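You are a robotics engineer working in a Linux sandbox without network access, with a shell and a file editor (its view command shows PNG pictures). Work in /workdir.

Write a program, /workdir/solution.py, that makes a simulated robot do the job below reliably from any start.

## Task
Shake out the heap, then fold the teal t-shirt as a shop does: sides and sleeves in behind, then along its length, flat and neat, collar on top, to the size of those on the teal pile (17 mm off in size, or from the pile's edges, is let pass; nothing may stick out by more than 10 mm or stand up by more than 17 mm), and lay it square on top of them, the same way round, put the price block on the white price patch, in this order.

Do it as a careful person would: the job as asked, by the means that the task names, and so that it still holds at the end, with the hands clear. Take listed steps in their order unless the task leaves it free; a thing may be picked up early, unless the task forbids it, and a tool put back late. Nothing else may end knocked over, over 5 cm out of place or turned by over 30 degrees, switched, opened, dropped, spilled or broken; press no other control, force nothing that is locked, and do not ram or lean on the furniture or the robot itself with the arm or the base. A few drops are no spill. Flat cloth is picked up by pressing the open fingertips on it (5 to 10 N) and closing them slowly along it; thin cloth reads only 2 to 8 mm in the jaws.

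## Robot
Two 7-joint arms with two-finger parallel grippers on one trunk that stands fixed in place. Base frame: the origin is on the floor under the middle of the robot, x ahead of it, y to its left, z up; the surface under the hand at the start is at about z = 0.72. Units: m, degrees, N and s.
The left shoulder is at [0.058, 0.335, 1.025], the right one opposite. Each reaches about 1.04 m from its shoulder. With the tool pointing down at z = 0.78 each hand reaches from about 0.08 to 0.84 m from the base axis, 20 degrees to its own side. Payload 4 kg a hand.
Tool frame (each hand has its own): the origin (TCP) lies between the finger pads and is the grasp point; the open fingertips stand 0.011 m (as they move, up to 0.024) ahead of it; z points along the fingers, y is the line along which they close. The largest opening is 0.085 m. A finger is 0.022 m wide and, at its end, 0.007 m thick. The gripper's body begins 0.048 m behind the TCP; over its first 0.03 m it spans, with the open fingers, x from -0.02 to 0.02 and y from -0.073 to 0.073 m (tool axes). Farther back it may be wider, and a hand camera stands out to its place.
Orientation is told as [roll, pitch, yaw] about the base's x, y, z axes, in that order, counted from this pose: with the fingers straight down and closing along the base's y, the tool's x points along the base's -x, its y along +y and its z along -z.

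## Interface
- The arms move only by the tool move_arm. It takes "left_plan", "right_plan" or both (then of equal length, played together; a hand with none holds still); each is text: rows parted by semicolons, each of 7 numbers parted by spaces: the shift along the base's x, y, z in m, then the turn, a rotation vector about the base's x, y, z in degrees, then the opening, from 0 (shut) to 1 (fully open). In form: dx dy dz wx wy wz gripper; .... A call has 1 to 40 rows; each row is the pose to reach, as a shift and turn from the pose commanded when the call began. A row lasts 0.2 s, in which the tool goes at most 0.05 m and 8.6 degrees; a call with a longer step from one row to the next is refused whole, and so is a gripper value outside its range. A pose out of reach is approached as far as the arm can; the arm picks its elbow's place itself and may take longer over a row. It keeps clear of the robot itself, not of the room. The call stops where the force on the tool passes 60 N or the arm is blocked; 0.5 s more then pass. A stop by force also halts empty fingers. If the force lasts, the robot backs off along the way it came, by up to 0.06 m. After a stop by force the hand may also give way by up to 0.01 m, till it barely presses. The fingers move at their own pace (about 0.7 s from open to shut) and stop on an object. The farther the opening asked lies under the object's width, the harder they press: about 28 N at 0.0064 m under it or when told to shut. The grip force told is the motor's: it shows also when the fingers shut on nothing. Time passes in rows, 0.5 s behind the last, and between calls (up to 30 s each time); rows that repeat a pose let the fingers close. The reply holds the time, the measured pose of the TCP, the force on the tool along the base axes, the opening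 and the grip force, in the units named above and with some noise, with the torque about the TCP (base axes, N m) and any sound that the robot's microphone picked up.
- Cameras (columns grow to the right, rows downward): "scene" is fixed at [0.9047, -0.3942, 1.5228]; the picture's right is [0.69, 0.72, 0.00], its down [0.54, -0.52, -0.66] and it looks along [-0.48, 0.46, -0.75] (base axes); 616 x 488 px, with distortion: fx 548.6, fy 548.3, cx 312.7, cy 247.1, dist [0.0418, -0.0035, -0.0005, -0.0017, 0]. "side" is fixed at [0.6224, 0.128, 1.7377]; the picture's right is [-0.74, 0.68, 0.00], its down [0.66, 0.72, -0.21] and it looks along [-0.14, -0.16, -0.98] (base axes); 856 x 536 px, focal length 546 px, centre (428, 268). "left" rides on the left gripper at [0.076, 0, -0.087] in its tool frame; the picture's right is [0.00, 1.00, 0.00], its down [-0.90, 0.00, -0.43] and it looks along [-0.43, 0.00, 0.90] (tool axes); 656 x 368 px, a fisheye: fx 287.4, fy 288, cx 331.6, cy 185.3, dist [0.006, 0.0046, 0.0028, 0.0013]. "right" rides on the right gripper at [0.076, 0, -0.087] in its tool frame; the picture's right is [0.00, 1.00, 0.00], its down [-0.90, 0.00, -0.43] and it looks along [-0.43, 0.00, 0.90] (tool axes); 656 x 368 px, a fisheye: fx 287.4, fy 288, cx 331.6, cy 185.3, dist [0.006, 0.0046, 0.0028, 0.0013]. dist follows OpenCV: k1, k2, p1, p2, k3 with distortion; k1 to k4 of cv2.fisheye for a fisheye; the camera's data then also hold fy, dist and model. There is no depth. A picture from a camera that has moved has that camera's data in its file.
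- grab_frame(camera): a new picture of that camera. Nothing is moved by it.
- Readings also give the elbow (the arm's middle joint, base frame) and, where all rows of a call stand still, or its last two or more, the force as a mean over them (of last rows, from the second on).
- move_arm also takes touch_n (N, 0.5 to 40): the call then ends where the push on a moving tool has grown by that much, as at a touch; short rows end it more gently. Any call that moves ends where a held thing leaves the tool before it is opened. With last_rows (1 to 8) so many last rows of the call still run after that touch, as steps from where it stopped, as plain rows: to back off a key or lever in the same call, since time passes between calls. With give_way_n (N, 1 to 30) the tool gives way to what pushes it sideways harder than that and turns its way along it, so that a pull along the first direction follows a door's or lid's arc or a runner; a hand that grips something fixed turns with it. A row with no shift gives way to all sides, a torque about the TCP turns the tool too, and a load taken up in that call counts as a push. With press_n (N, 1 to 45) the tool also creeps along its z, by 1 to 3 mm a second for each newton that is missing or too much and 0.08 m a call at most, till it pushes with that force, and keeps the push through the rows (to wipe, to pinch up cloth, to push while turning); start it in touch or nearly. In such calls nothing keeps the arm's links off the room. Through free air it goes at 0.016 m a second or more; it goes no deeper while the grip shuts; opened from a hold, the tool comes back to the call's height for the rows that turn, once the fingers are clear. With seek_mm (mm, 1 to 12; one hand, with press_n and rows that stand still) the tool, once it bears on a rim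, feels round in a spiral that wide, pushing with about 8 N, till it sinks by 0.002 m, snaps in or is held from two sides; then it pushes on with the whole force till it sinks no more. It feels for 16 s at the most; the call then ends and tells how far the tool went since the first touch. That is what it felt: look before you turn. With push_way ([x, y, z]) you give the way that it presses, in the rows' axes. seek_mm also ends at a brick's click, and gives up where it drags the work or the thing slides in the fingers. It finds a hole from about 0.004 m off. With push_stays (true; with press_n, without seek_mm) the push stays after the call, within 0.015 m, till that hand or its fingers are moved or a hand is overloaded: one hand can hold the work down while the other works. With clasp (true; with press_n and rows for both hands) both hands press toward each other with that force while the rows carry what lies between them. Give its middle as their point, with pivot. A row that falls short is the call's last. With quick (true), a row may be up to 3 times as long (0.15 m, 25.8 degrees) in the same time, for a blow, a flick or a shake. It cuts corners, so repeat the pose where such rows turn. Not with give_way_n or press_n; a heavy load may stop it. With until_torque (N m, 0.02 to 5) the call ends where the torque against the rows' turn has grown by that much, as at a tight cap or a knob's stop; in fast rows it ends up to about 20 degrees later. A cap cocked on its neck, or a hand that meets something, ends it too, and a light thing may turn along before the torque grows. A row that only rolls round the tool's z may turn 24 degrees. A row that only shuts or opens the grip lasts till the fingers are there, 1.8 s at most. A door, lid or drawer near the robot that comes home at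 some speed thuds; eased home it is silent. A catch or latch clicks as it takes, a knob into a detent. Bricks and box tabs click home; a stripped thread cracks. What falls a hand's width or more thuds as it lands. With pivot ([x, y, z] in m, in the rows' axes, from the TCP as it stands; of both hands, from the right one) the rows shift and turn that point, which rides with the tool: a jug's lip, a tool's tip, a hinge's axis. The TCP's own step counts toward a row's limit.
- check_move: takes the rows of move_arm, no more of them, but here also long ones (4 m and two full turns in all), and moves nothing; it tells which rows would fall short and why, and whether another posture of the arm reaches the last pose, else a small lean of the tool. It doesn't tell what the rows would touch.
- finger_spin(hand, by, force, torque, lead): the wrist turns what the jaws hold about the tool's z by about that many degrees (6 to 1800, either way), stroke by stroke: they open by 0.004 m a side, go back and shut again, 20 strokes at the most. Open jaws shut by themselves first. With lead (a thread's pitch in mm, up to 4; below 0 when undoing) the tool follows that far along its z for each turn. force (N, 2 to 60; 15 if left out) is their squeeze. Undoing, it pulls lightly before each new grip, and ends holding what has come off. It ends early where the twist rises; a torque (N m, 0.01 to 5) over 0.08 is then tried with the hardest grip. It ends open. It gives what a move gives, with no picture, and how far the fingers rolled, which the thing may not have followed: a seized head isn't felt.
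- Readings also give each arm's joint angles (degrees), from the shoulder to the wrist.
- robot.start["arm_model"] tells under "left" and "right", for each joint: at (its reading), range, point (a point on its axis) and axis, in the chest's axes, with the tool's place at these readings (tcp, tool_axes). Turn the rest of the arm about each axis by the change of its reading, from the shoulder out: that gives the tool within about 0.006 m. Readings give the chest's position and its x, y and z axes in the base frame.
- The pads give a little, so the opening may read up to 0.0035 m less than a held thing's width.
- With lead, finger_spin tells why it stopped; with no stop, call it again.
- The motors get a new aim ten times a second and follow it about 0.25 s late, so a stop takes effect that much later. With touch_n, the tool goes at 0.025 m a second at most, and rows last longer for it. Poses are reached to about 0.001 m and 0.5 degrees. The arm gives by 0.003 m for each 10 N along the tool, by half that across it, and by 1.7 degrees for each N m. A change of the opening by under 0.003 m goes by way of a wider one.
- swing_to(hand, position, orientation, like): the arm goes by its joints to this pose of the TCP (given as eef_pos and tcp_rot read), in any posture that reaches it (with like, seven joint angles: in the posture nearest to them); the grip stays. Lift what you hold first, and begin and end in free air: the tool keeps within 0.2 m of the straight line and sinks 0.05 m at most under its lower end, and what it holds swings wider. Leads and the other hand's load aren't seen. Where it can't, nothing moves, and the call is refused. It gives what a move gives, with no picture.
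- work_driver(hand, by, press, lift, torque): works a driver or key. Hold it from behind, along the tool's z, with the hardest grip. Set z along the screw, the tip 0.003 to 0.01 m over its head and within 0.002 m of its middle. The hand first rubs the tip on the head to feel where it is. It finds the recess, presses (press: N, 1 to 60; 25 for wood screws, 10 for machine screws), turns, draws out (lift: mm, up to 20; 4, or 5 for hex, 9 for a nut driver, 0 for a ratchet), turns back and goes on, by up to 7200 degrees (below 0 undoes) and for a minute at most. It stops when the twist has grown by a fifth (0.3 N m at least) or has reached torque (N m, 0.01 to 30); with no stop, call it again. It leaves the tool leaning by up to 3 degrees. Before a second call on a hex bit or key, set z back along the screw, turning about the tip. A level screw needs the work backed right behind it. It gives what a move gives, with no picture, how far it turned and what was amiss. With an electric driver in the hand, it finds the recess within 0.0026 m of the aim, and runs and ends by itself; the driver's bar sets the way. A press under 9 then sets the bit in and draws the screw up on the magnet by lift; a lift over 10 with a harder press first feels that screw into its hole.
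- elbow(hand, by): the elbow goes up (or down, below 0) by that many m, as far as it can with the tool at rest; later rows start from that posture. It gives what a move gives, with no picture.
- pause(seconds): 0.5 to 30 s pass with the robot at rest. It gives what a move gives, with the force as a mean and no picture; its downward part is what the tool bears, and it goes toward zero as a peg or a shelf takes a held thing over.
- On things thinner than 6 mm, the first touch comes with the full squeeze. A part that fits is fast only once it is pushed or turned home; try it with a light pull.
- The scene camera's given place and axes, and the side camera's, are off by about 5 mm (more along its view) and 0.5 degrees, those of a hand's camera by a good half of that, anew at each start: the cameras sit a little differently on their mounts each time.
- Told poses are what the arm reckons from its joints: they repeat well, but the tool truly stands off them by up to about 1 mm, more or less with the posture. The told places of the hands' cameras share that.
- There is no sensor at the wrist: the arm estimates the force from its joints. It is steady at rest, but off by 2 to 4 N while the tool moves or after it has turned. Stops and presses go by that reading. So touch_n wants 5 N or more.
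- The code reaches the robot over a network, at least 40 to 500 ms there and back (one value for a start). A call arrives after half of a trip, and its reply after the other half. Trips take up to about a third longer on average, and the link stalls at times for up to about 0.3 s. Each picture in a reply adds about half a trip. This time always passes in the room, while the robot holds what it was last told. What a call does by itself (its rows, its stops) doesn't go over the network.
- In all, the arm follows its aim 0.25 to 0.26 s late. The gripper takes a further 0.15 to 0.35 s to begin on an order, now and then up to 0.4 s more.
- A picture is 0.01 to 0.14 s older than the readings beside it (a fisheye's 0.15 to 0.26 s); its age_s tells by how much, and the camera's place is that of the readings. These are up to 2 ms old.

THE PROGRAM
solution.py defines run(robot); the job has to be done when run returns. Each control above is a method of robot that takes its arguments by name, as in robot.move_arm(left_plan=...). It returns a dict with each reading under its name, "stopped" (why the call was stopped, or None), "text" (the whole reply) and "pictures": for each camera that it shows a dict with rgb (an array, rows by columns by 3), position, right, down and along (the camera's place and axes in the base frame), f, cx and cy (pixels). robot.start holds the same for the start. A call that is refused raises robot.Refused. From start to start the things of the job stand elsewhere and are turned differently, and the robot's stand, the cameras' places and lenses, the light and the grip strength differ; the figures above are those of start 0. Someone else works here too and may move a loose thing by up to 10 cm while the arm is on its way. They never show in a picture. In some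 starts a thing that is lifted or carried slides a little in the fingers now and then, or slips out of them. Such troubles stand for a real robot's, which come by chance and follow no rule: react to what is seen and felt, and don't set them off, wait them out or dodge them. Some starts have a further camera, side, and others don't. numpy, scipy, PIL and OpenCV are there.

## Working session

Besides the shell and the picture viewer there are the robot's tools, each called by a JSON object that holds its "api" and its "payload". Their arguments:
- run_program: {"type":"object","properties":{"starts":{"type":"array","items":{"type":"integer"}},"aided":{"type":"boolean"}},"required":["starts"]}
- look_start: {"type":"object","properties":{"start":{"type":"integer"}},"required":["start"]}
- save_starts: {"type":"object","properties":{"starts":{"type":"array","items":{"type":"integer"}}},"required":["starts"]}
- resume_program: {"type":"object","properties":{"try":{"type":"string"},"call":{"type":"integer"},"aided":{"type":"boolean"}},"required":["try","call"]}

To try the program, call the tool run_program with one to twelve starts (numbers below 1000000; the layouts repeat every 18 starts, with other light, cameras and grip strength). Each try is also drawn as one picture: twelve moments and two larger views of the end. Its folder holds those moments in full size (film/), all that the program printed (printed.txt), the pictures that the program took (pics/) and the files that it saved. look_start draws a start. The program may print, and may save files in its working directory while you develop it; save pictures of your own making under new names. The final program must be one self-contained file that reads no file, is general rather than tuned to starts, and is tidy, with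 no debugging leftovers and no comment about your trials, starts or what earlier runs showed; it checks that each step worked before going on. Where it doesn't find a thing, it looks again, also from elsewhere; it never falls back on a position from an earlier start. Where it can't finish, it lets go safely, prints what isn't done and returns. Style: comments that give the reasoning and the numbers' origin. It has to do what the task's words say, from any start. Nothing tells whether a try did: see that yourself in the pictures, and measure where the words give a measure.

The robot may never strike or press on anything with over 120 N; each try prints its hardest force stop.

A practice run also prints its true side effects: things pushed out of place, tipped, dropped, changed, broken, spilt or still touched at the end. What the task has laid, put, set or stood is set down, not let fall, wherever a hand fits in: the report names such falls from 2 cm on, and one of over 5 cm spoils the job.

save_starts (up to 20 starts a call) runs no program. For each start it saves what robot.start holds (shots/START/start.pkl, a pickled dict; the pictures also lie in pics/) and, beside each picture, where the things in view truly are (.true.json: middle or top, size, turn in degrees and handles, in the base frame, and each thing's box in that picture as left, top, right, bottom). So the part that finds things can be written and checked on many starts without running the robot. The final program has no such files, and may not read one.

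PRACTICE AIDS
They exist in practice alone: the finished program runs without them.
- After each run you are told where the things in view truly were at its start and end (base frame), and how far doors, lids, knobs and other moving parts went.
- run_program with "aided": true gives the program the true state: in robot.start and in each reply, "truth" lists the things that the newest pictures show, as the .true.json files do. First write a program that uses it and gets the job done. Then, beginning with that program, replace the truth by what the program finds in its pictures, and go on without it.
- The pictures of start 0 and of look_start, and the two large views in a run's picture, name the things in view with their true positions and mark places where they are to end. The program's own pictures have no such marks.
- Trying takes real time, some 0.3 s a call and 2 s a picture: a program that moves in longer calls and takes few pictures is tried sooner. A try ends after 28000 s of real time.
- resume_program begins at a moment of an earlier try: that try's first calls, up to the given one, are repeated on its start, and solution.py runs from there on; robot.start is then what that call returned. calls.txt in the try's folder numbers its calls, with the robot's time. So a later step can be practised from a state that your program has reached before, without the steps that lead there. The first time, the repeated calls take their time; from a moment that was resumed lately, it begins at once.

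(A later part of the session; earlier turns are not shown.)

View /workdir/pics/m1.png

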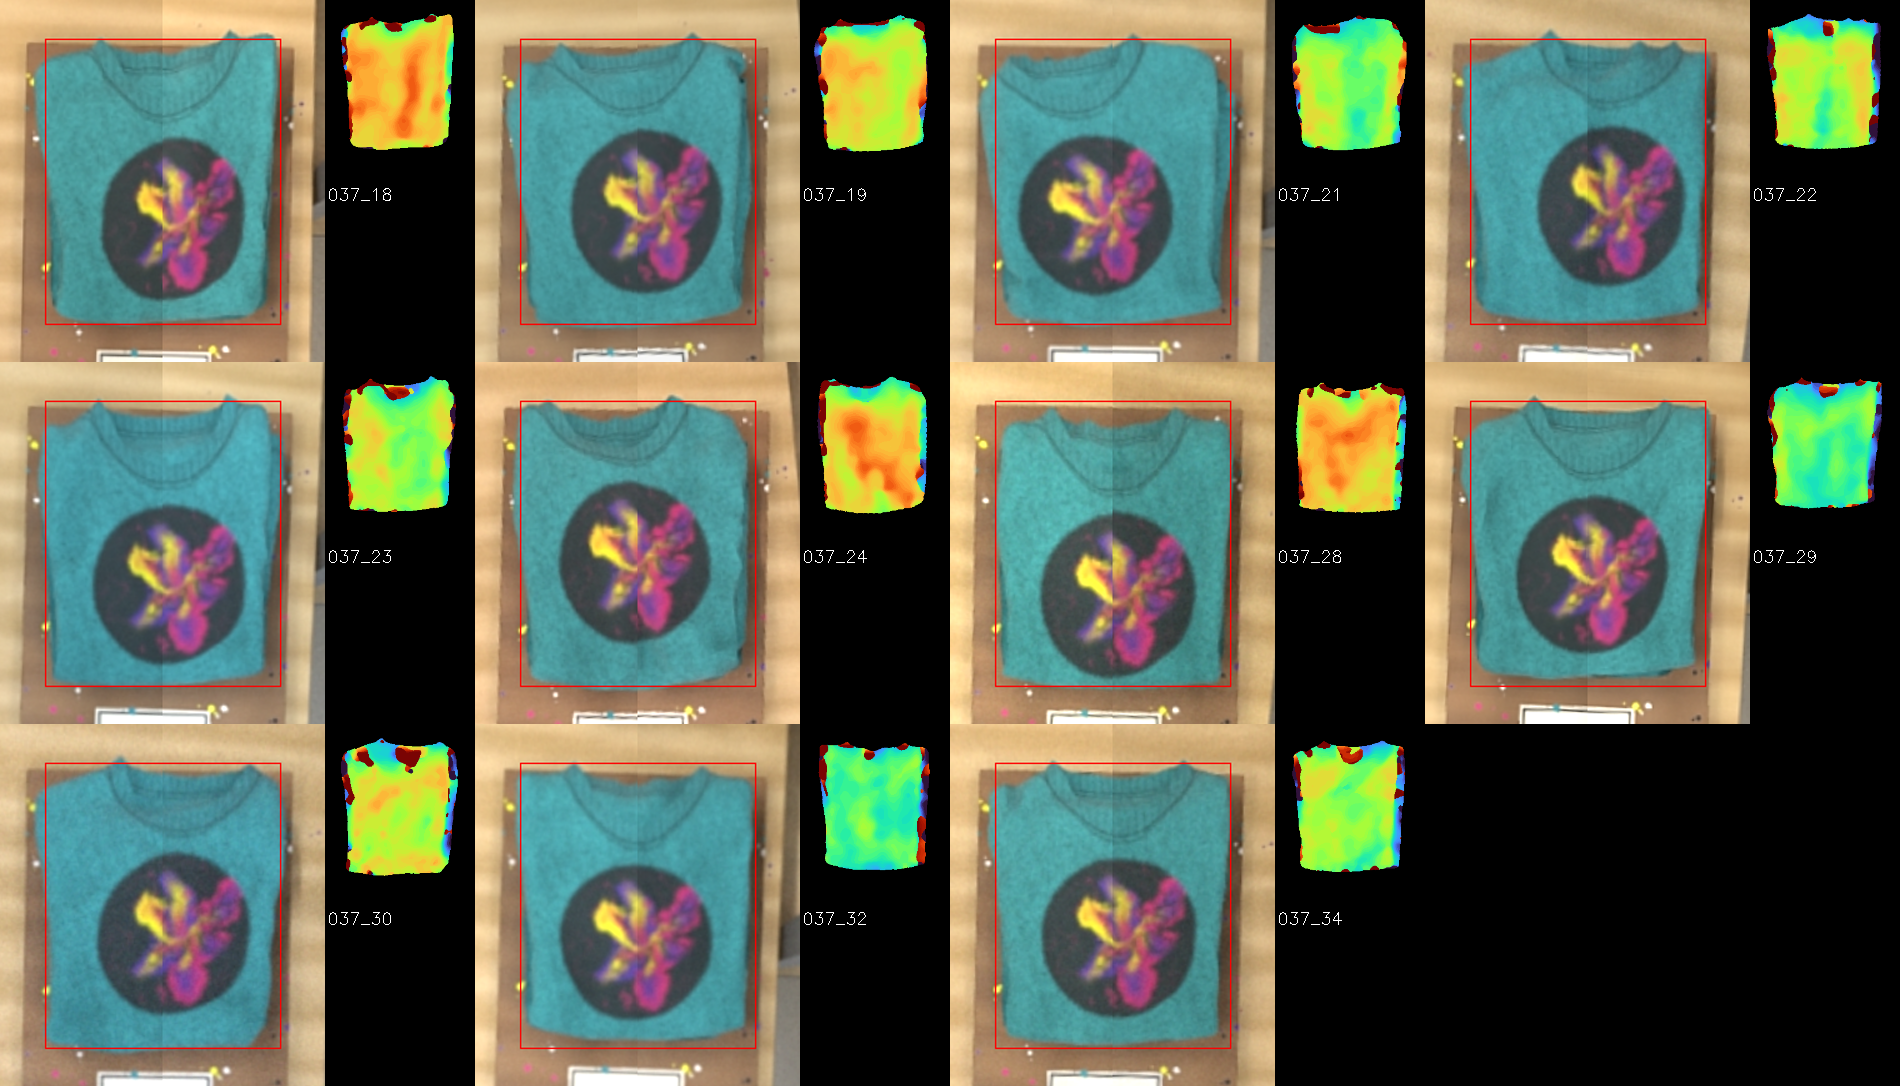

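View /workdir/pics/m.png

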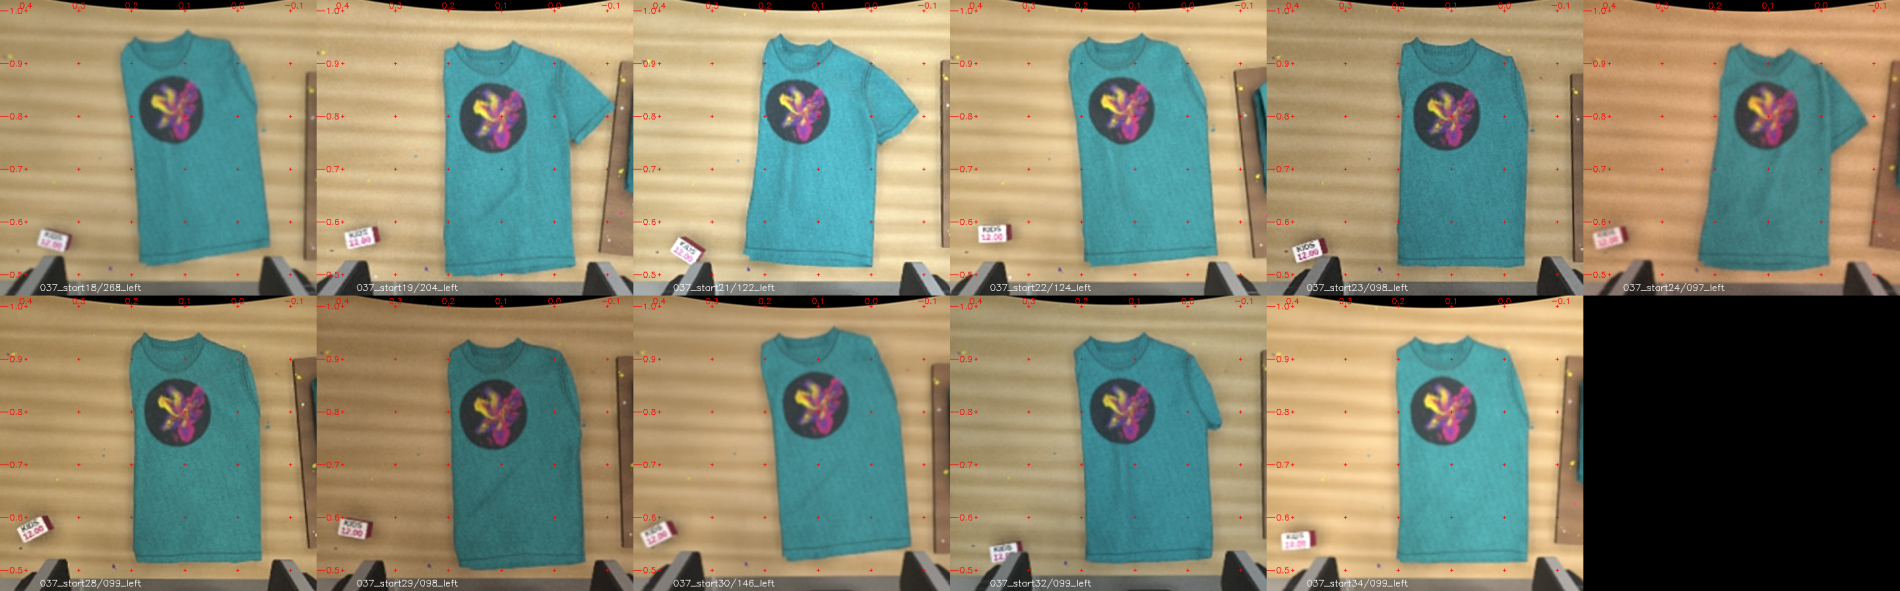

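```bash
cd /workdir; wc -l src/*.py; cat src/a_motion.py src/b_see.py
```

```text
  187 src/a_motion.py
  310 src/b_see.py
  250 src/c_spread.py
   62 src/d_fold.py
  190 src/e_lay.py
   78 src/f_block.py
   60 src/y_main.py
   34 src/z_dev.py
 1171 total
"""Shake out a t-shirt, fold it, lay it on the pile and set the price block on its patch."""
import contextlib
import re

import cv2
import numpy as np
from scipy import ndimage, optimize
from scipy.spatial.transform import Rotation

HANDS = ("left", "right")
OTHER = {"left": "right", "right": "left"}
SIDE = {"left": 1, "right": -1}
UP = np.array([0.0, 0.0, 1.0])
TABLE = 0.72
SHOULDER = {h: np.array([0.058, 0.335 * SIDE[h], 1.025]) for h in HANDS}
UPPER_ARM, FOREARM, HAND = 0.421, 0.314, 0.31
REACH = 0.70
FINGERS_DOWN = np.diag([-1.0, 1.0, -1.0])
FULL_OPENING = 0.085
MIDDLE = np.array([0.75, 0.10])
LAST_REDO, TIME_LIMIT = 330, 560


class Setback(Exception):
    """A step has not worked; the text says what was seen or felt."""


class GiveUp(Exception):
    """A step has been tried again and again, and is given up."""


def unit(v):
    return np.asarray(v, float) / np.linalg.norm(v)


def heading(degrees):
    return np.array([np.cos(np.radians(degrees)), np.sin(np.radians(degrees))])


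def bearing(v):
    return np.degrees(np.arctan2(v[1], v[0]))


def wrap(degrees, period=360):
    return (degrees + period / 2) % period - period / 2


def above(xy, height):
    return np.array([xy[0], xy[1], TABLE + height])


def tool(azimuth, lean, roll=0, bank=0):
    """Tool axes: the fingers lean from straight down toward an azimuth."""
    turn = Rotation.from_euler("ZXY", [azimuth, bank, -lean], degrees=True).as_matrix()
    return turn @ FINGERS_DOWN @ Rotation.from_euler("z", 180 + roll, degrees=True).as_matrix()


def tip_ahead(opening):
    return 0.024 - 0.057 + np.sqrt(0.057 ** 2 - (opening * FULL_OPENING / 2 - 0.006) ** 2)


def tips_at(point, axes, opening=0.0):
    """The pose that brings the fingertips' lowest edge to a point."""
    edge = -0.011 * np.clip(axes[2, 0] / 0.15, -1, 1) * axes[:, 0]
    return np.asarray(point) - tip_ahead(opening) * axes[:, 2] - edge, axes, opening


def wrist_distance(hand, pose):
    return np.linalg.norm(pose[0] - HAND * pose[1][:, 2] - SHOULDER[hand])


def reach(hand, point, opening=0.0, lean=0, azimuth=None, bank=0):
    """The pose with the fingertips at a point that leans least."""
    if azimuth is None:
        azimuth = bearing(point - SHOULDER[hand])
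    for angle in np.arange(lean, 100):
        pose = tips_at(point, tool(azimuth, angle, bank=bank), opening)
        if wrist_distance(hand, pose) < REACH:
            return pose
    raise Setback("a place is out of the %s arm's reach" % hand)


def elbow_up_joints(hand, pose):
    """Joint angles for a pose with the elbow straight above the line from shoulder to wrist."""
    wrist = pose[0] - HAND * pose[1][:, 2] - SHOULDER[hand]
    span, way = np.linalg.norm(wrist), unit(wrist)
    along = (UPPER_ARM ** 2 - FOREARM ** 2 + span ** 2) / (2 * span)
    elbow = along * way + np.sqrt(UPPER_ARM ** 2 - along ** 2) * unit(UP - way * way[2])
    frame, angles = np.eye(3), []
    for link in (elbow, wrist - elbow, pose[1][:, 2]):
        local = frame.T @ unit(link)
        angles += [bearing(local), np.degrees(np.arccos(local[2]))]
        frame = frame @ Rotation.from_euler("ZY", angles[-2:], degrees=True).as_matrix()
    angles.append(bearing(-frame.T @ pose[1][:, 0]))
    s = SIDE[hand]
    return np.array(angles) * [-s, 1, s, 1, s, 1, s]


class Arms:
    """Moves the hands through absolute poses (TCP, axes, opening) and keeps the last readings."""

    def __init__(self, robot):
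        self.robot = robot
        self.last = robot.start
        self.opening = {h: min(1.0, self.width(h) / FULL_OPENING) for h in HANDS}

    def pose(self, hand):
        turn = Rotation.from_euler("xyz", self.last[hand + "_tcp_rot"], degrees=True)
        return np.array(self.last[hand + "_eef_pos"]), turn.as_matrix() @ FINGERS_DOWN, self.opening[hand]

    def tips(self, hand):
        tcp, axes, opening = self.pose(hand)
        return tcp - tips_at(np.zeros(3), axes, opening)[0]

    def shifted(self, hand, shift=(0, 0, 0), opening=None):
        tcp, axes, now = self.pose(hand)
        return tcp + shift, axes, now if opening is None else opening

    def width(self, hand):
        return self.last[hand + "_width"]

    def holds(self, hand):
        return self.width(hand) > 0.0005

    def check_hold(self, *hands):
        for hand in hands:
            if not self.holds(hand):
                raise Setback("the %s hand holds nothing" % hand)

    def check_time(self):
        if self.last["t"] > TIME_LIMIT:
            raise GiveUp("the time for trying again is used up")

    def look(self, camera):
        self.wait(0.5)
        return self.robot.grab_frame(camera=camera)["pictures"][camera]

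    def wait(self, seconds):
        self.last = self.robot.pause(seconds=seconds)

    def swing(self, hand, pose):
        angles = Rotation.from_matrix(pose[1] @ FINGERS_DOWN).as_euler("xyz", degrees=True)
        try:
            self.last = self.robot.swing_to(hand=hand, position=pose[0].tolist(), orientation=angles.tolist(),
                                            like=elbow_up_joints(hand, pose).tolist())
        except self.robot.Refused:
            self.move({hand: (*pose[:2], self.opening[hand])})

    def move(self, *steps, speed=0.24, **options):
        """Each step gives a pose for one or both hands, and may give its least "rows" or own "speed"."""
        now = {h: self.pose(h) for h in HANDS if any(h in step for step in steps)}
        rows = []
        for step in steps:
            goal = {h: step.get(h, now[h]) for h in now}
            turn = {h: Rotation.from_matrix(goal[h][1] @ now[h][1].T).as_rotvec() for h in now}
            count = int(np.ceil(max(
                step.get("rows", 1),
                *(np.linalg.norm(goal[h][0] - now[h][0]) / (0.2 * step.get("speed", speed)) for h in now),
                *(np.degrees(np.linalg.norm(turn[h])) / 8 for h in now))))
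            for part in np.arange(1, count + 1) / count:
                rows.append({h: (now[h][0] + part * (goal[h][0] - now[h][0]),
                                 Rotation.from_rotvec(part * turn[h]).as_matrix() @ now[h][1],
                                 now[h][2] + part * (goal[h][2] - now[h][2])) for h in now})
            now = goal
        while rows:
            done = min(len(rows), 40)
            plans = {h + "_plan": "; ".join(self.row_text(h, row[h]) for row in rows[:done]) for h in now}
            self.last = self.robot.move_arm(**plans, **options)
            stop = self.last["stopped"] or ""
            row = re.search(r"row (\d+)", stop)
            done = max(1, min(done, int(row[1]))) if row else done
            self.opening.update({h: rows[done - 1][h][2] for h in now})
            rows = rows[done:]
            # Cloth that open fingers have only pressed on is also told as leaving the tool.
            if "left the tool" in stop and all(self.opening[h] > 0 or self.holds(h) for h in now):
                continue
            if stop and "touch_n" in options:
                return
            if stop:
                raise Setback("a move was %s" % stop)

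    def row_text(self, hand, pose):
        tcp, axes, _ = self.pose(hand)
        turn = Rotation.from_matrix(pose[1] @ axes.T).as_rotvec(degrees=True)
        return " ".join("%.5f" % v for v in (*(pose[0] - tcp), *turn, np.clip(pose[2], 0, 1)))


CELL = 0.001
MAP_CORNER = np.array([0.40, -0.45])
MAP = MAP_CORNER + CELL * np.moveaxis(np.indices((800, 950)), 0, -1)


def project(picture, points):
    """Pixels of base-frame points in a hand camera's picture (OpenCV's fisheye model)."""
    offset = np.asarray(points) - picture["position"]
    x, y, z = (offset @ np.asarray(picture[axis]) for axis in ("right", "down", "along"))
    radius = np.hypot(x, y) + 1e-12
    angle = np.arctan2(radius, z)
    scale = angle * np.polyval([*picture["dist"][::-1], 1], angle ** 2) / radius
    return np.stack([picture["f"] * x * scale + picture["cx"], picture["fy"] * y * scale + picture["cy"]], -1)


def sample(picture, points):
    """The colours that a picture shows at a grid of points; black outside it."""
    pixels = project(picture, points).astype(np.float32)
    return cv2.remap(np.asarray(picture["rgb"], np.float32), pixels, None, cv2.INTER_LINEAR)


def level(grid, z):
    return np.concatenate([grid, np.full(grid.shape[:-1] + (1,), z)], -1)


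def blur(image, sigma):
    return cv2.GaussianBlur(image.astype(np.float32), (0, 0), sigma)


def is_teal(colours):
    r, g, b = np.moveaxis(blur(colours, 1), -1, 0)
    return (g - r > 0.1 * (g + r) + 3) & (b - r > 0.08 * (b + r) + 3) & (b < 1.5 * g)


def disc(radius):
    return cv2.getStructuringElement(cv2.MORPH_ELLIPSE, (2 * radius + 1,) * 2)


def opened(mask, radius):
    return cv2.morphologyEx(mask.astype(np.uint8), cv2.MORPH_OPEN, disc(radius)) > 0


def closed(mask, radius):
    return cv2.morphologyEx(mask.astype(np.uint8), cv2.MORPH_CLOSE, disc(radius)) > 0


def blobs(mask, least):
    """The connected parts of a mask with at least so many cells, largest first."""
    labels, _ = ndimage.label(mask)
    sizes = np.bincount(labels.ravel())[1:]
    return [labels == 1 + i for i in np.argsort(-sizes) if sizes[i] >= least]


def outline(mask):
    contours, _ = cv2.findContours(mask.astype(np.uint8), cv2.RETR_EXTERNAL, cv2.CHAIN_APPROX_NONE)
    return MAP_CORNER + CELL * max(contours, key=len)[:, 0, ::-1]


def filled(polygon):
    cells = np.round((np.asarray(polygon) - MAP_CORNER) / CELL).astype(np.int32)[:, ::-1]
    return cv2.fillPoly(np.zeros(MAP.shape[:2], np.uint8), [cells], 1) > 0


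def hull(places):
    return filled(cv2.convexHull(np.asarray(places, np.float32))[:, 0])


def upright_grid(picture, centre, half_width, below, over):
    """A grid of points round a centre in the upright plane that faces the camera."""
    across = np.append(heading(bearing(centre - picture["position"]) + 90), 0)
    z, s = np.meshgrid(np.arange(-below, over, CELL), np.arange(-half_width, half_width, CELL), indexing="ij")
    return centre + z[..., None] * UP + s[..., None] * across


def lowest_tip(picture, holder):
    """The lowest cloth that hangs under a hand, as if it hung as far away as that hand."""
    grid = upright_grid(picture, holder, 0.15, 0.58, -0.2)
    parts = blobs(opened(is_teal(sample(picture, grid)), 2), 500)
    if not parts:
        raise Setback("no cloth hangs under the hand")
    points = grid[parts[0]]
    return points[points[:, 2] < points[:, 2].min() + 0.003].mean(0)


def tip_in_depth(first, second, tip):
    """Slides a tip along the first picture's ray till the second shows the same cloth round it."""
    ray = unit(tip - first["position"])

    def mismatch(point):
        grid = upright_grid(first, point, 0.025, 0.015, 0.025)
        a, b = (blur(is_teal(sample(p, grid)), 2) for p in (first, second))
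        return np.mean((a - b) ** 2)

    return min((tip + d * ray for d in np.arange(-0.12, 0.12, 0.002)), key=mismatch)


# Half of the flat shirt's outline, as (from the hem, from the middle line), measured in pictures.
HALF_SHIRT = np.array([(0.0, 0.0), (0.0, 0.157), (0.23, 0.154), (0.219, 0.198), (0.298, 0.247),
                       (0.373, 0.137), (0.403, 0.062), (0.415, 0.052), (0.402, 0.028), (0.399, 0.0)])
SHIRT = np.vstack([HALF_SHIRT, HALF_SHIRT[-2:0:-1] * [1, -1]])
HEM_CORNER, SLEEVE_TIP = HALF_SHIRT[1], HALF_SHIRT[4]
SHIRT_LENGTH = 0.415
PRINT_PLACE = np.array([0.266, 0.0])
PRINT_AREA = np.pi * 0.062 ** 2


def along_polygon(corners, step=0.005):
    return np.vstack([np.linspace(a, b, int(np.linalg.norm(b - a) / step) + 1, endpoint=False)
                      for a, b in zip(corners, np.roll(corners, -1, 0))])


class Frame:
    """A place and a heading on the table: coordinates are (ahead, to the left)."""

    def __init__(self, origin, angle):
        self.origin, self.angle = np.asarray(origin, float), wrap(angle)
        self.axes = np.array([heading(angle), heading(angle + 90)])

    def world(self, local):
        return self.origin + np.asarray(local) @ self.axes

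    def local(self, world):
        return (np.asarray(world) - self.origin) @ self.axes.T


def at_places(field, places):
    return ndimage.map_coordinates(field, np.moveaxis((places - MAP_CORNER) / CELL, -1, 0), order=1, mode="nearest")


def fit_shirt(mask):
    """Lays the outline of collar, shoulders and sleeves on a mask: its frame, and the share that fits."""
    gap = np.where(mask, ndimage.distance_transform_edt(mask), -ndimage.distance_transform_edt(~mask)) * CELL
    edge = along_polygon(SHIRT)
    edge = edge[edge[:, 0] > 0.12]
    shoulders = edge[:, 0] > 0.365
    weight = np.where(shoulders, 3.0, 1.0)

    def misses(x):
        return at_places(gap, Frame(x[:2], x[2]).world(edge - PRINT_PLACE))

    def cost(miss, scale):
        return np.minimum(np.abs(miss), scale) @ weight

    centres = MAP[::8, ::8][gap[::8, ::8] > min(0.02, gap.max() / 2)]
    guesses = []
    for angle in range(0, 360, 6):
        costs = cost(at_places(gap, centres[:, None] + Frame((0, 0), angle).world(edge - PRINT_PLACE)), 0.02)
        guesses.append((costs.min(), *centres[costs.argmin()], angle))
    fits = [optimize.least_squares(lambda x: misses(x) * np.sqrt(weight), guess[1:], loss="cauchy", f_scale=0.005,
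                                   x_scale=[0.01, 0.01, 3], diff_step=1e-3).x for guess in sorted(guesses)[:5]]
    best = min(fits, key=lambda x: cost(misses(x), 0.01))
    frame = Frame(Frame(best[:2], best[2]).world(-PRINT_PLACE), best[2])
    return frame, np.mean(np.abs(misses(best))[shoulders] < 0.006)


def rectangle(mask):
    """The smallest rectangle round a mask: a frame along its long side, and its length and width."""
    centre, size, angle = cv2.minAreaRect(outline(mask).astype(np.float32))
    if size[0] < size[1]:
        size, angle = size[::-1], angle + 90
    return Frame(centre, wrap(angle, 180)), np.array(size)


def teal_parts(colours, but=False):
    """The teal things in a map, each with its dark print, which may reach to its edge."""
    red, green, blue = np.moveaxis(blur(colours, 1), -1, 0)
    parts = []
    for teal in blobs(opened(is_teal(colours) & ~np.asarray(but), 2), 5000):
        dark = (green < 0.7 * np.median(green[teal])) & (red < 1.25 * blue) & hull(outline(teal))
        parts.append(blobs(opened(ndimage.binary_fill_holes(closed(teal | dark, 2)), 3), 1)[0])
    return parts


def find_print(colours, mask):
    """The middle of the round print within a mask, and the share of it that shows."""
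    parts = blobs(ndimage.binary_fill_holes(opened(~is_teal(colours) & mask, 2)), 150)
    if not parts:
        return None, 0.0
    return MAP[parts[0]].mean(0), parts[0].sum() * CELL ** 2 / PRINT_AREA


class Cloth:
    """The shirt on the table, as one picture from above shows it."""

    def __init__(self, colours, mask):
        self.colours, self.mask, self.rim, self.area = colours, mask, outline(mask), mask.sum() * CELL ** 2
        self.print_place, self.print_share = find_print(colours, mask)

    def faces_up(self, shirt):
        """Whether the front is on top: the print shows or, where a flap hides it, the low seam of the neck."""
        grey = np.log(self.colours[..., 1:].sum(-1) + 1)
        seams = blur(grey, 4) - blur(grey, 1.2)
        across = np.linspace(-0.045, 0.045, 60)

        def darkness(low, half, shift):
            arc = np.transpose([low + (0.403 - low) * np.abs(across / half) ** 2.4, across + shift])
            return np.percentile(at_places(seams, shirt.world(arc)), 20)

        arcs = np.mgrid[0.336:0.361:0.0015, 0.056:0.07:0.004, -0.012:0.013:0.002].reshape(3, -1).T
        return self.print_share > 0.05 or max(darkness(*arc) for arc in arcs) > 0.013

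    def edges(self, frame, ahead):
        """The left and the right edge, so far along a frame."""
        rim = frame.local(self.rim)
        across = rim[np.abs(rim[:, 0] - ahead) < 0.004, 1]
        if not len(across):
            raise Setback("the shirt is shorter than it should be")
        return np.array([across.max(), across.min()])

    def widths(self, frame, stations):
        return np.array([np.ptp(self.edges(frame, ahead)) for ahead in stations])

    def collar_tips(self, angle):
        """The foremost points to the left and to the right of the print, for a shirt that heads this way."""
        ahead, across = Frame(self.print_place, angle).local(self.rim).T
        return np.array([self.rim[np.where(np.abs(across - side) < 0.035, ahead, -1).argmax()] for side in (0.05, -0.05)])

    def body(self):
        """For a shirt that lies stretched out, print up: the frame of its middle line, and its length.

        The line runs from midway between the sides to midway between the collar's tips, SHIRT_LENGTH ahead.
        """
        cells = MAP[self.mask]
        skirt = cells
        for _ in range(4):
            angle = bearing(self.print_place - skirt.mean(0))
            ahead = Frame(self.print_place, angle).local(cells)[:, 0]
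            skirt = cells[np.abs(ahead + 0.19) < 0.03]
            if not len(skirt):
                raise Setback("the shirt is shorter than it should be")
        neck = self.collar_tips(angle).mean(0)
        angle = bearing(neck - skirt.mean(0))
        return Frame(neck - SHIRT_LENGTH * heading(angle), angle), np.ptp(ahead)


def relief(pictures, grid, levels):
    """Heights over a grid of places: the level at which two pictures show the same weave."""
    greys = [dict(p, rgb=np.log(np.sum(p["rgb"], -1) + 30.0)) for p in pictures]
    costs = []
    for z in levels:
        views = [sample(p, level(grid, z)) for p in greys]
        views = [blur(v, 0.8) - blur(v, 4) for v in views]
        a, b = (v / np.sqrt(blur(v * v, 5) + 1e-5) for v in views)
        costs.append(blur((a - b) ** 2, 6))
    return levels[np.argmin(costs, 0)]


def patch_of(frame, length, width):
    """A grid of places that covers a rectangle round a frame's origin."""
    return frame.world(np.moveaxis(np.mgrid[-length / 2:length / 2:CELL, -width / 2:width / 2:CELL], 0, -1))


def pile_outline(pictures, z):
    """The frame (toward the collar) and the size of a rectangle of teal with the print on it, or None."""
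    views = [sample(p, level(MAP, z)) for p in pictures]
    for mask in teal_parts(views[0], but=~is_teal(views[-1])):
        frame, size = rectangle(mask)
        place, share = find_print(views[0], mask)
        if share > 0.5 and 0.14 < size[1] and size[0] < 0.3 and mask.sum() * CELL ** 2 > 0.85 * size.prod():
            turn = 90 * round(wrap(bearing(frame.origin - place) - frame.angle) / 90)
            return Frame(frame.origin, frame.angle + turn), size
    return None


BLOCK_SIZE = np.array([0.05, 0.03])
BLOCK_HEIGHT = 0.03
PATCH_SIZE = np.array([0.09, 0.07])
BOARD = 0.009


def white_label(picture, z, size):
    """The frame of the white rectangle of about this size, at this height; None if there is none."""
    colours = blur(sample(picture, level(MAP, z)), 1)
    teal = is_teal(colours)
    wood = (colours[..., 0] > 1.2 * colours[..., 2] + 5) & ~teal
    if not wood.any():
        return None
    grey, blue = colours.min(-1), colours[..., 2] / (colours.sum(-1) + 1)
    neutral = (blue > np.median(blue[wood]) + 0.04) & ~teal
    for contrast in (1.3, 1.5, 1.15):
        mask = ndimage.binary_fill_holes(closed(neutral & (grey > contrast * np.median(grey[wood])), 7))
        for part in blobs(opened(mask & closed(neutral, 3), 6), 600):
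            frame, seen = rectangle(part)
            if np.abs(seen - size).max() < 0.009 and part.sum() * CELL ** 2 > 0.8 * seen.prod():
                return frame
    return None


def price_label(picture, z):
    """The block's frame by its crimson line of figures, which shows on white ground too; None if there is none."""
    red, green, blue = np.moveaxis(blur(sample(picture, level(MAP, z)), 0.7), -1, 0)
    bright = red > 0.65 * cv2.dilate(red, disc(8))
    for contrast in (0.09, 0.05, 0.14):
        for part in blobs(closed((red - green > contrast * (red + green) + 3) & (blue > green + 3) & bright, 5), 150):
            line, size = rectangle(part)
            if np.abs(size - (0.038, 0.010)).max() < 0.005:
                rows = [line.world(np.linspace((-0.015, y), (0.015, y), 30)) for y in (0.014, -0.014)]
                side = np.sign(at_places(green, rows[0]).std() - at_places(green, rows[1]).std())
                return Frame(line.world((0, 0.006 * side)), line.angle)
    return None


def block_in(picture):
    return white_label(picture, TABLE + BLOCK_HEIGHT, BLOCK_SIZE) or price_label(picture, TABLE + BLOCK_HEIGHT)


def patch_in(picture):
    return white_label(picture, TABLE + BOARD, PATCH_SIZE)
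```

```bash
cd /workdir; cat src/c_spread.py
```

```text
def rest_pose(hand):
    return reach(hand, np.array([0.60, 0.21 * SIDE[hand], 1.08]), 1.0, 25)


def aside_pose(hand):
    """A pose that leaves the middle of the table, and the view of it, to the other hand."""
    return rest_pose(hand) if hand == "right" else tips_at([0.56, 0.335, 1.04], tool(0, 25), 1.0)


def withdraw(arms):
    """Brings both arms to rest with the elbows up, whatever posture they are in."""
    for hand in sorted(HANDS, key=lambda h: SIDE[h] * arms.tips(h)[1]):
        arms.swing(hand, rest_pose(hand))


def overview(arms, hand="left"):
    place = [0.59, 0.13, 1.14] if hand == "left" else [0.585, 0.06, 1.12]
    arms.move({hand: tips_at(place, tool(0, 23), 1.0), OTHER[hand]: aside_pose(OTHER[hand])})
    return arms.look(hand)


def see_shirt(arms, pile, hands=HANDS):
    """The shirt on the table, or None if neither hand's camera shows it beside the pile."""
    for hand in hands:
        picture = overview(arms, hand)
        if park_block(arms, picture):
            picture = overview(arms, hand)
        colours = sample(picture, level(MAP, TABLE + 0.005))
        parts = teal_parts(colours, but=pile.hides(picture, TABLE + 0.005))
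        if parts:
            return Cloth(colours, parts[0])
    return None


def pinch(arms, grips, opening=0.42, floor=0.0, dwell=1):
    """Presses the open fingertips on the cloth at {hand: (place, axes)} and shuts them slowly."""
    def at(height, gap, rows=1):
        return {**{h: tips_at(above(xy, floor + height), axes, gap) for h, (xy, axes) in grips.items()}, "rows": rows}

    arms.move(at(0.10, opening), at(0.015, opening), at(-0.003, opening, 2), at(-0.003, opening, dwell),
              at(-0.003, opening * 0.5), at(-0.003, 0), at(-0.003, 0), at(0.002, 0), at(0.012, 0))
    arms.check_hold(*grips)


def pinch_tip(arms, hand, place):
    axes = reach(hand, above(place, 0), lean=10)[1]
    arms.move({hand: tips_at(above(place, 0.16), axes, 0.42)})
    pinch(arms, {hand: (place, axes)})


def hang_pose(hand):
    return reach(hand, np.array([0.76, 0.12, 1.41]), lean=45)


def level_hand(hand, target, back, aside=0.0, rise=0.0, opening=0.85):
    """The TCP so far short of a target, with the fingers level and pointing away from the shoulder."""
    azimuth = bearing(target - SHOULDER[hand])
    tcp = target + np.append(aside * heading(azimuth + 90) - back * heading(azimuth), rise)
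    return tcp, tool(bearing(tcp - SHOULDER[hand]), 90), opening


def locate_lowest_tip(arms, hand, top):
    """Finds the lowest tip of the hanging shirt from afar, then its depth from two near places."""
    tip, pictures = top - 0.42 * UP, []
    for back, aside, rise in ((0.2, 0.0, 0.0), (0.19, 0.075, -0.02), (0.17, -0.02, -0.05)):
        aim = np.append(tip[:2], max(tip[2], top[2] - 0.53))
        arms.move({hand: level_hand(hand, aim, back, aside * SIDE[hand], rise)})
        arms.check_hold(OTHER[hand])
        pictures.append(arms.look(hand))
        tip = lowest_tip(pictures[-1], top)
    return tip_in_depth(pictures[2], pictures[1], tip)


def take_lowest_tip(arms, holder):
    """Hangs the shirt from one hand and grips its lowest tip with the other; returns their distance."""
    hand = OTHER[holder]
    top = hang_pose(holder)[0]
    arms.move({holder: hang_pose(holder), hand: level_hand(hand, top, 0.2, rise=-0.42)})
    for bite in (0.010, 0.016, 0.022):
        tip = locate_lowest_tip(arms, hand, top)
        note("tip", tip.round(3))  # DEV
        arms.move({hand: level_hand(hand, tip, 0.07, rise=-0.02)}, {hand: level_hand(hand, tip, 0.0, rise=-0.02)},
                  {hand: level_hand(hand, tip, 0.0, rise=bite), "rows": 2},
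                  {hand: level_hand(hand, tip, 0.0, rise=bite, opening=0.0)})
        if arms.holds(hand):
            break
        arms.move({hand: level_hand(hand, tip, 0.07, rise=bite)})
    arms.check_hold(hand, holder)
    return np.linalg.norm(arms.tips(holder) - arms.pose(hand)[0])


def both(places, shift, height, leans=(0, 0), opening=0.0):
    return {h: reach(h, above(xy + shift, height), opening, lean) for h, xy, lean in zip(HANDS, places, leans)}


def shake(arms, way):
    """Two quick flicks of both hands."""
    out = {h: arms.shifted(h, way) for h in HANDS}
    back = {h: arms.shifted(h) for h in HANDS}
    arms.move(out, back, out, back, back, speed=0.7, quick=True)
    arms.check_hold(*HANDS)


def diagonal(span):
    near = np.array([0.54, -0.03])
    return np.array([near + 0.96 * span * heading(63), near])


def lay_diagonal(arms, span):
    places = diagonal(span)
    away = heading(-27)
    arms.move({"left": reach("left", np.array([0.82, 0.28, 1.28]), lean=45),
               "right": reach("right", np.array([0.70, 0.0, 1.0]), lean=60)},
              both(places, 0.15 * away, 0.38, (45, 30)))
    shake(arms, 0.08 * UP)
    arms.move(both(places, 0.33 * away, 0.34, (45, 30)), both(places, 0.31 * away, 0.28, (45, 30)),
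              both(places, 0.04 * away, 0.05, (30, 20)), both(places, 0, 0.02, (30, 20)))
    arms.check_hold(*HANDS)
    arms.move({h: arms.shifted(h, opening=0.5) for h in HANDS},
              {h: arms.shifted(h, (-0.03, 0.02 * SIDE[h], 0.02), 0.5) for h in HANDS},
              {h: arms.shifted(h, (-0.03, 0.0, 0.15), 0.5) for h in HANDS})


def unpinch(arms, hands, opening=0.55, height=0.0):
    """Undoes a pinch: the fingertips go down on the cloth and spread it out again."""
    def at(z, gap):
        return {h: tips_at(above(arms.tips(h), z), arms.pose(h)[1], gap) for h in hands}

    arms.move(at(height + 0.004, 0), at(height + 0.002, opening / 2), at(height + 0.002, opening), at(height + 0.003, opening), at(height + 0.1, opening))


def inside(cloth, place, depth):
    """The nearest place that lies so deep within the shirt's outline."""
    cells = MAP[ndimage.distance_transform_edt(cloth.mask) * CELL >= depth]
    return cells[np.linalg.norm(cells - place, axis=1).argmin()]


def turned(hand, point, azimuth):
    """Tool axes at a point that head as near to an azimuth as the arm's reach allows with a lean of 42 degrees."""
    ways = np.linspace(azimuth, bearing(point - SHOULDER[hand]), 15)
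    way = next((w for w in ways if wrist_distance(hand, tips_at(point, tool(w, 42))) < REACH), ways[-1])
    return reach(hand, point, lean=30 if abs(way - ways[-1]) < 45 else 0, azimuth=way)[1]


def spread_by_shoulders(arms, cloth, shirt):
    grips = [inside(cloth, xy, 0.016) for xy in shirt.world([(0.358, 0.125), (0.358, -0.125)])]
    pinch(arms, {h: (xy, turned(h, above(xy, 0), shirt.angle + turn)) for h, xy, turn in zip(HANDS, grips, (-8, 21))}, 0.35)
    half = np.linalg.norm(grips[0] - grips[1]) / 2 - 0.006
    places = np.array([(0, 0.10 + half), (0, 0.10 - half)])

    def at(x, z, lean=30):
        return both(places, np.array([x, 0]), z, (lean, lean))

    arms.move(at(0.80, 0.25), at(0.68, 0.44))
    shake(arms, np.array([-0.08, 0, 0.02]))
    arms.move(at(0.43, 0.42, 15), at(0.43, 0.24, 15), at(0.55, 0.14, 20), at(0.70, 0.06, 50), at(0.88, 0.045, 55),
              at(0.89, 0.012, 50))
    arms.check_hold(*HANDS)
    unpinch(arms, HANDS)


def spread_by_tips(arms, place):
    pinch_tip(arms, "left", place)
    arms.move({"left": arms.shifted("left", 0.15 * UP)})
    span = take_lowest_tip(arms, "left")
    note("span", span)  # DEV
    lay_diagonal(arms, span)
    return span


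def lay_in_middle(arms, hand):
    """Lifts the shirt clear by one hand and trails it onto the free middle of the table."""
    arms.move({hand: reach(hand, np.append(arms.tips(hand)[:2], 1.15), lean=35)},
              {hand: reach(hand, np.array([0.70, 0.10, 1.27]), lean=35)})
    arms.move(*({hand: reach(hand, above((x, 0.10), z), lean=30)} for x, z in ((0.66, 0.3), (0.76, 0.12), (0.84, 0.03))))
    arms.move({hand: arms.shifted(hand, opening=0.8)}, {hand: arms.shifted(hand, (0.0, 0.0, 0.15), 0.8)})


def fetch(arms, place):
    """Brings the shirt to the middle from a place whose height is not known, such as the pile or its board."""
    hand = "left" if place[1] > 0 else "right"
    axes = reach(hand, above(place, 0), lean=20, azimuth=0)[1]
    arms.move({hand: tips_at(above(place, 0.2), axes, 0.42), OTHER[hand]: aside_pose(OTHER[hand])},
              {hand: tips_at(above(place, 0.08), axes, 0.42)})
    arms.move({hand: tips_at(above(place, -0.003), axes, 0.42)}, speed=0.02, touch_n=6)
    arms.move({hand: arms.shifted(hand, opening=0.2)}, {hand: arms.shifted(hand, opening=0.0)},
              {hand: arms.shifted(hand, 0.03 * UP, 0.0)})
    arms.check_hold(hand)
    lay_in_middle(arms, hand)


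def lies_open(cloth):
    if cloth.print_share < 0.75 or cloth.area < 0.115:
        return False
    body, length = cloth.body()
    widths = cloth.widths(body, (0.04, 0.1, 0.16))
    note("open?", body.origin.round(3), round(body.angle, 1), round(length, 3), widths.round(3), cloth.edges(body, 0.26).round(3))  # DEV
    return (abs(body.angle) < 12 and 0.405 < length < 0.455 and np.all(widths > (0.293, 0.293, 0.286)) and widths.max() < 0.335
            and np.abs(cloth.edges(body, 0.26)).min() > 0.148)


def free_tip(cloth, pile, wishes, tried):
    """The corner of the outline to lift the shirt by; None if no corner lies on the free part of the table."""
    def near(place, distance):
        return np.linalg.norm(cloth.rim - place, axis=1) < distance

    x, y = cloth.rim.T
    free = (x > 0.505) & (x < 1.0) & (y < 0.43) & (pile.frame.local(cloth.rim)[:, 1] > pile.size[1] / 2 + 0.055)
    cover = at_places(blur(cloth.mask, 25), cloth.rim)
    choices = [(near(wish, distance), limit) for wish in wishes for distance, limit in ((0.04, 0.37), (0.1, 0.3))]
    choices += [(~np.any([near(place, 0.08) for place in tried], 0), 0.35), (free, 0.45)]
    for stretch, limit in choices:
        best = np.where(stretch & free, cover, 1).argmin()
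        if (stretch & free)[best] and cover[best] < limit:
            note("corner", cloth.rim[best], round(cover[best], 2), limit)  # DEV
            return inside(cloth, cloth.rim[best], 0.008)
    return None


def shake_out(arms, pile):
    """Works on the shirt till it lies open, print up and collar away; returns how it lies."""
    span = 0.0
    while True:
        cloth = see_shirt(arms, pile)
        if cloth: note("cloth", cloth.mask.sum(), round(cloth.print_share, 2))  # DEV
        if cloth and lies_open(cloth):
            return cloth
        arms.check_time()
        if not cloth:
            if np.percentile(Packet(stereo_pair(arms, pile.frame.origin), pile).heights, 70) < 0.01:
                raise Setback("the shirt is not to be seen")
            pile.clear(arms)
            continue
        shirt, fit = fit_shirt(cloth.mask)
        known = fit > 0.74 and cloth.area > 0.06
        front = known and cloth.faces_up(shirt)
        note("fit", shirt.origin.round(3), round(shirt.angle), round(fit, 2), front)  # DEV
        if front and span > 0.44 and -90 < shirt.angle < 40:
            spread_by_shoulders(arms, cloth, shirt)
            span = 0.0
            continue
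        wishes = shirt.world(np.array([SLEEVE_TIP, HEM_CORNER]) * (1, 1 if front else -1)) if known else []
        tip = free_tip(cloth, pile, wishes, diagonal(span) if span else [])
        if tip is None:
            fetch(arms, inside(cloth, MIDDLE, 0.015))
            span = 0.0
        else:
            span = spread_by_tips(arms, tip)
```

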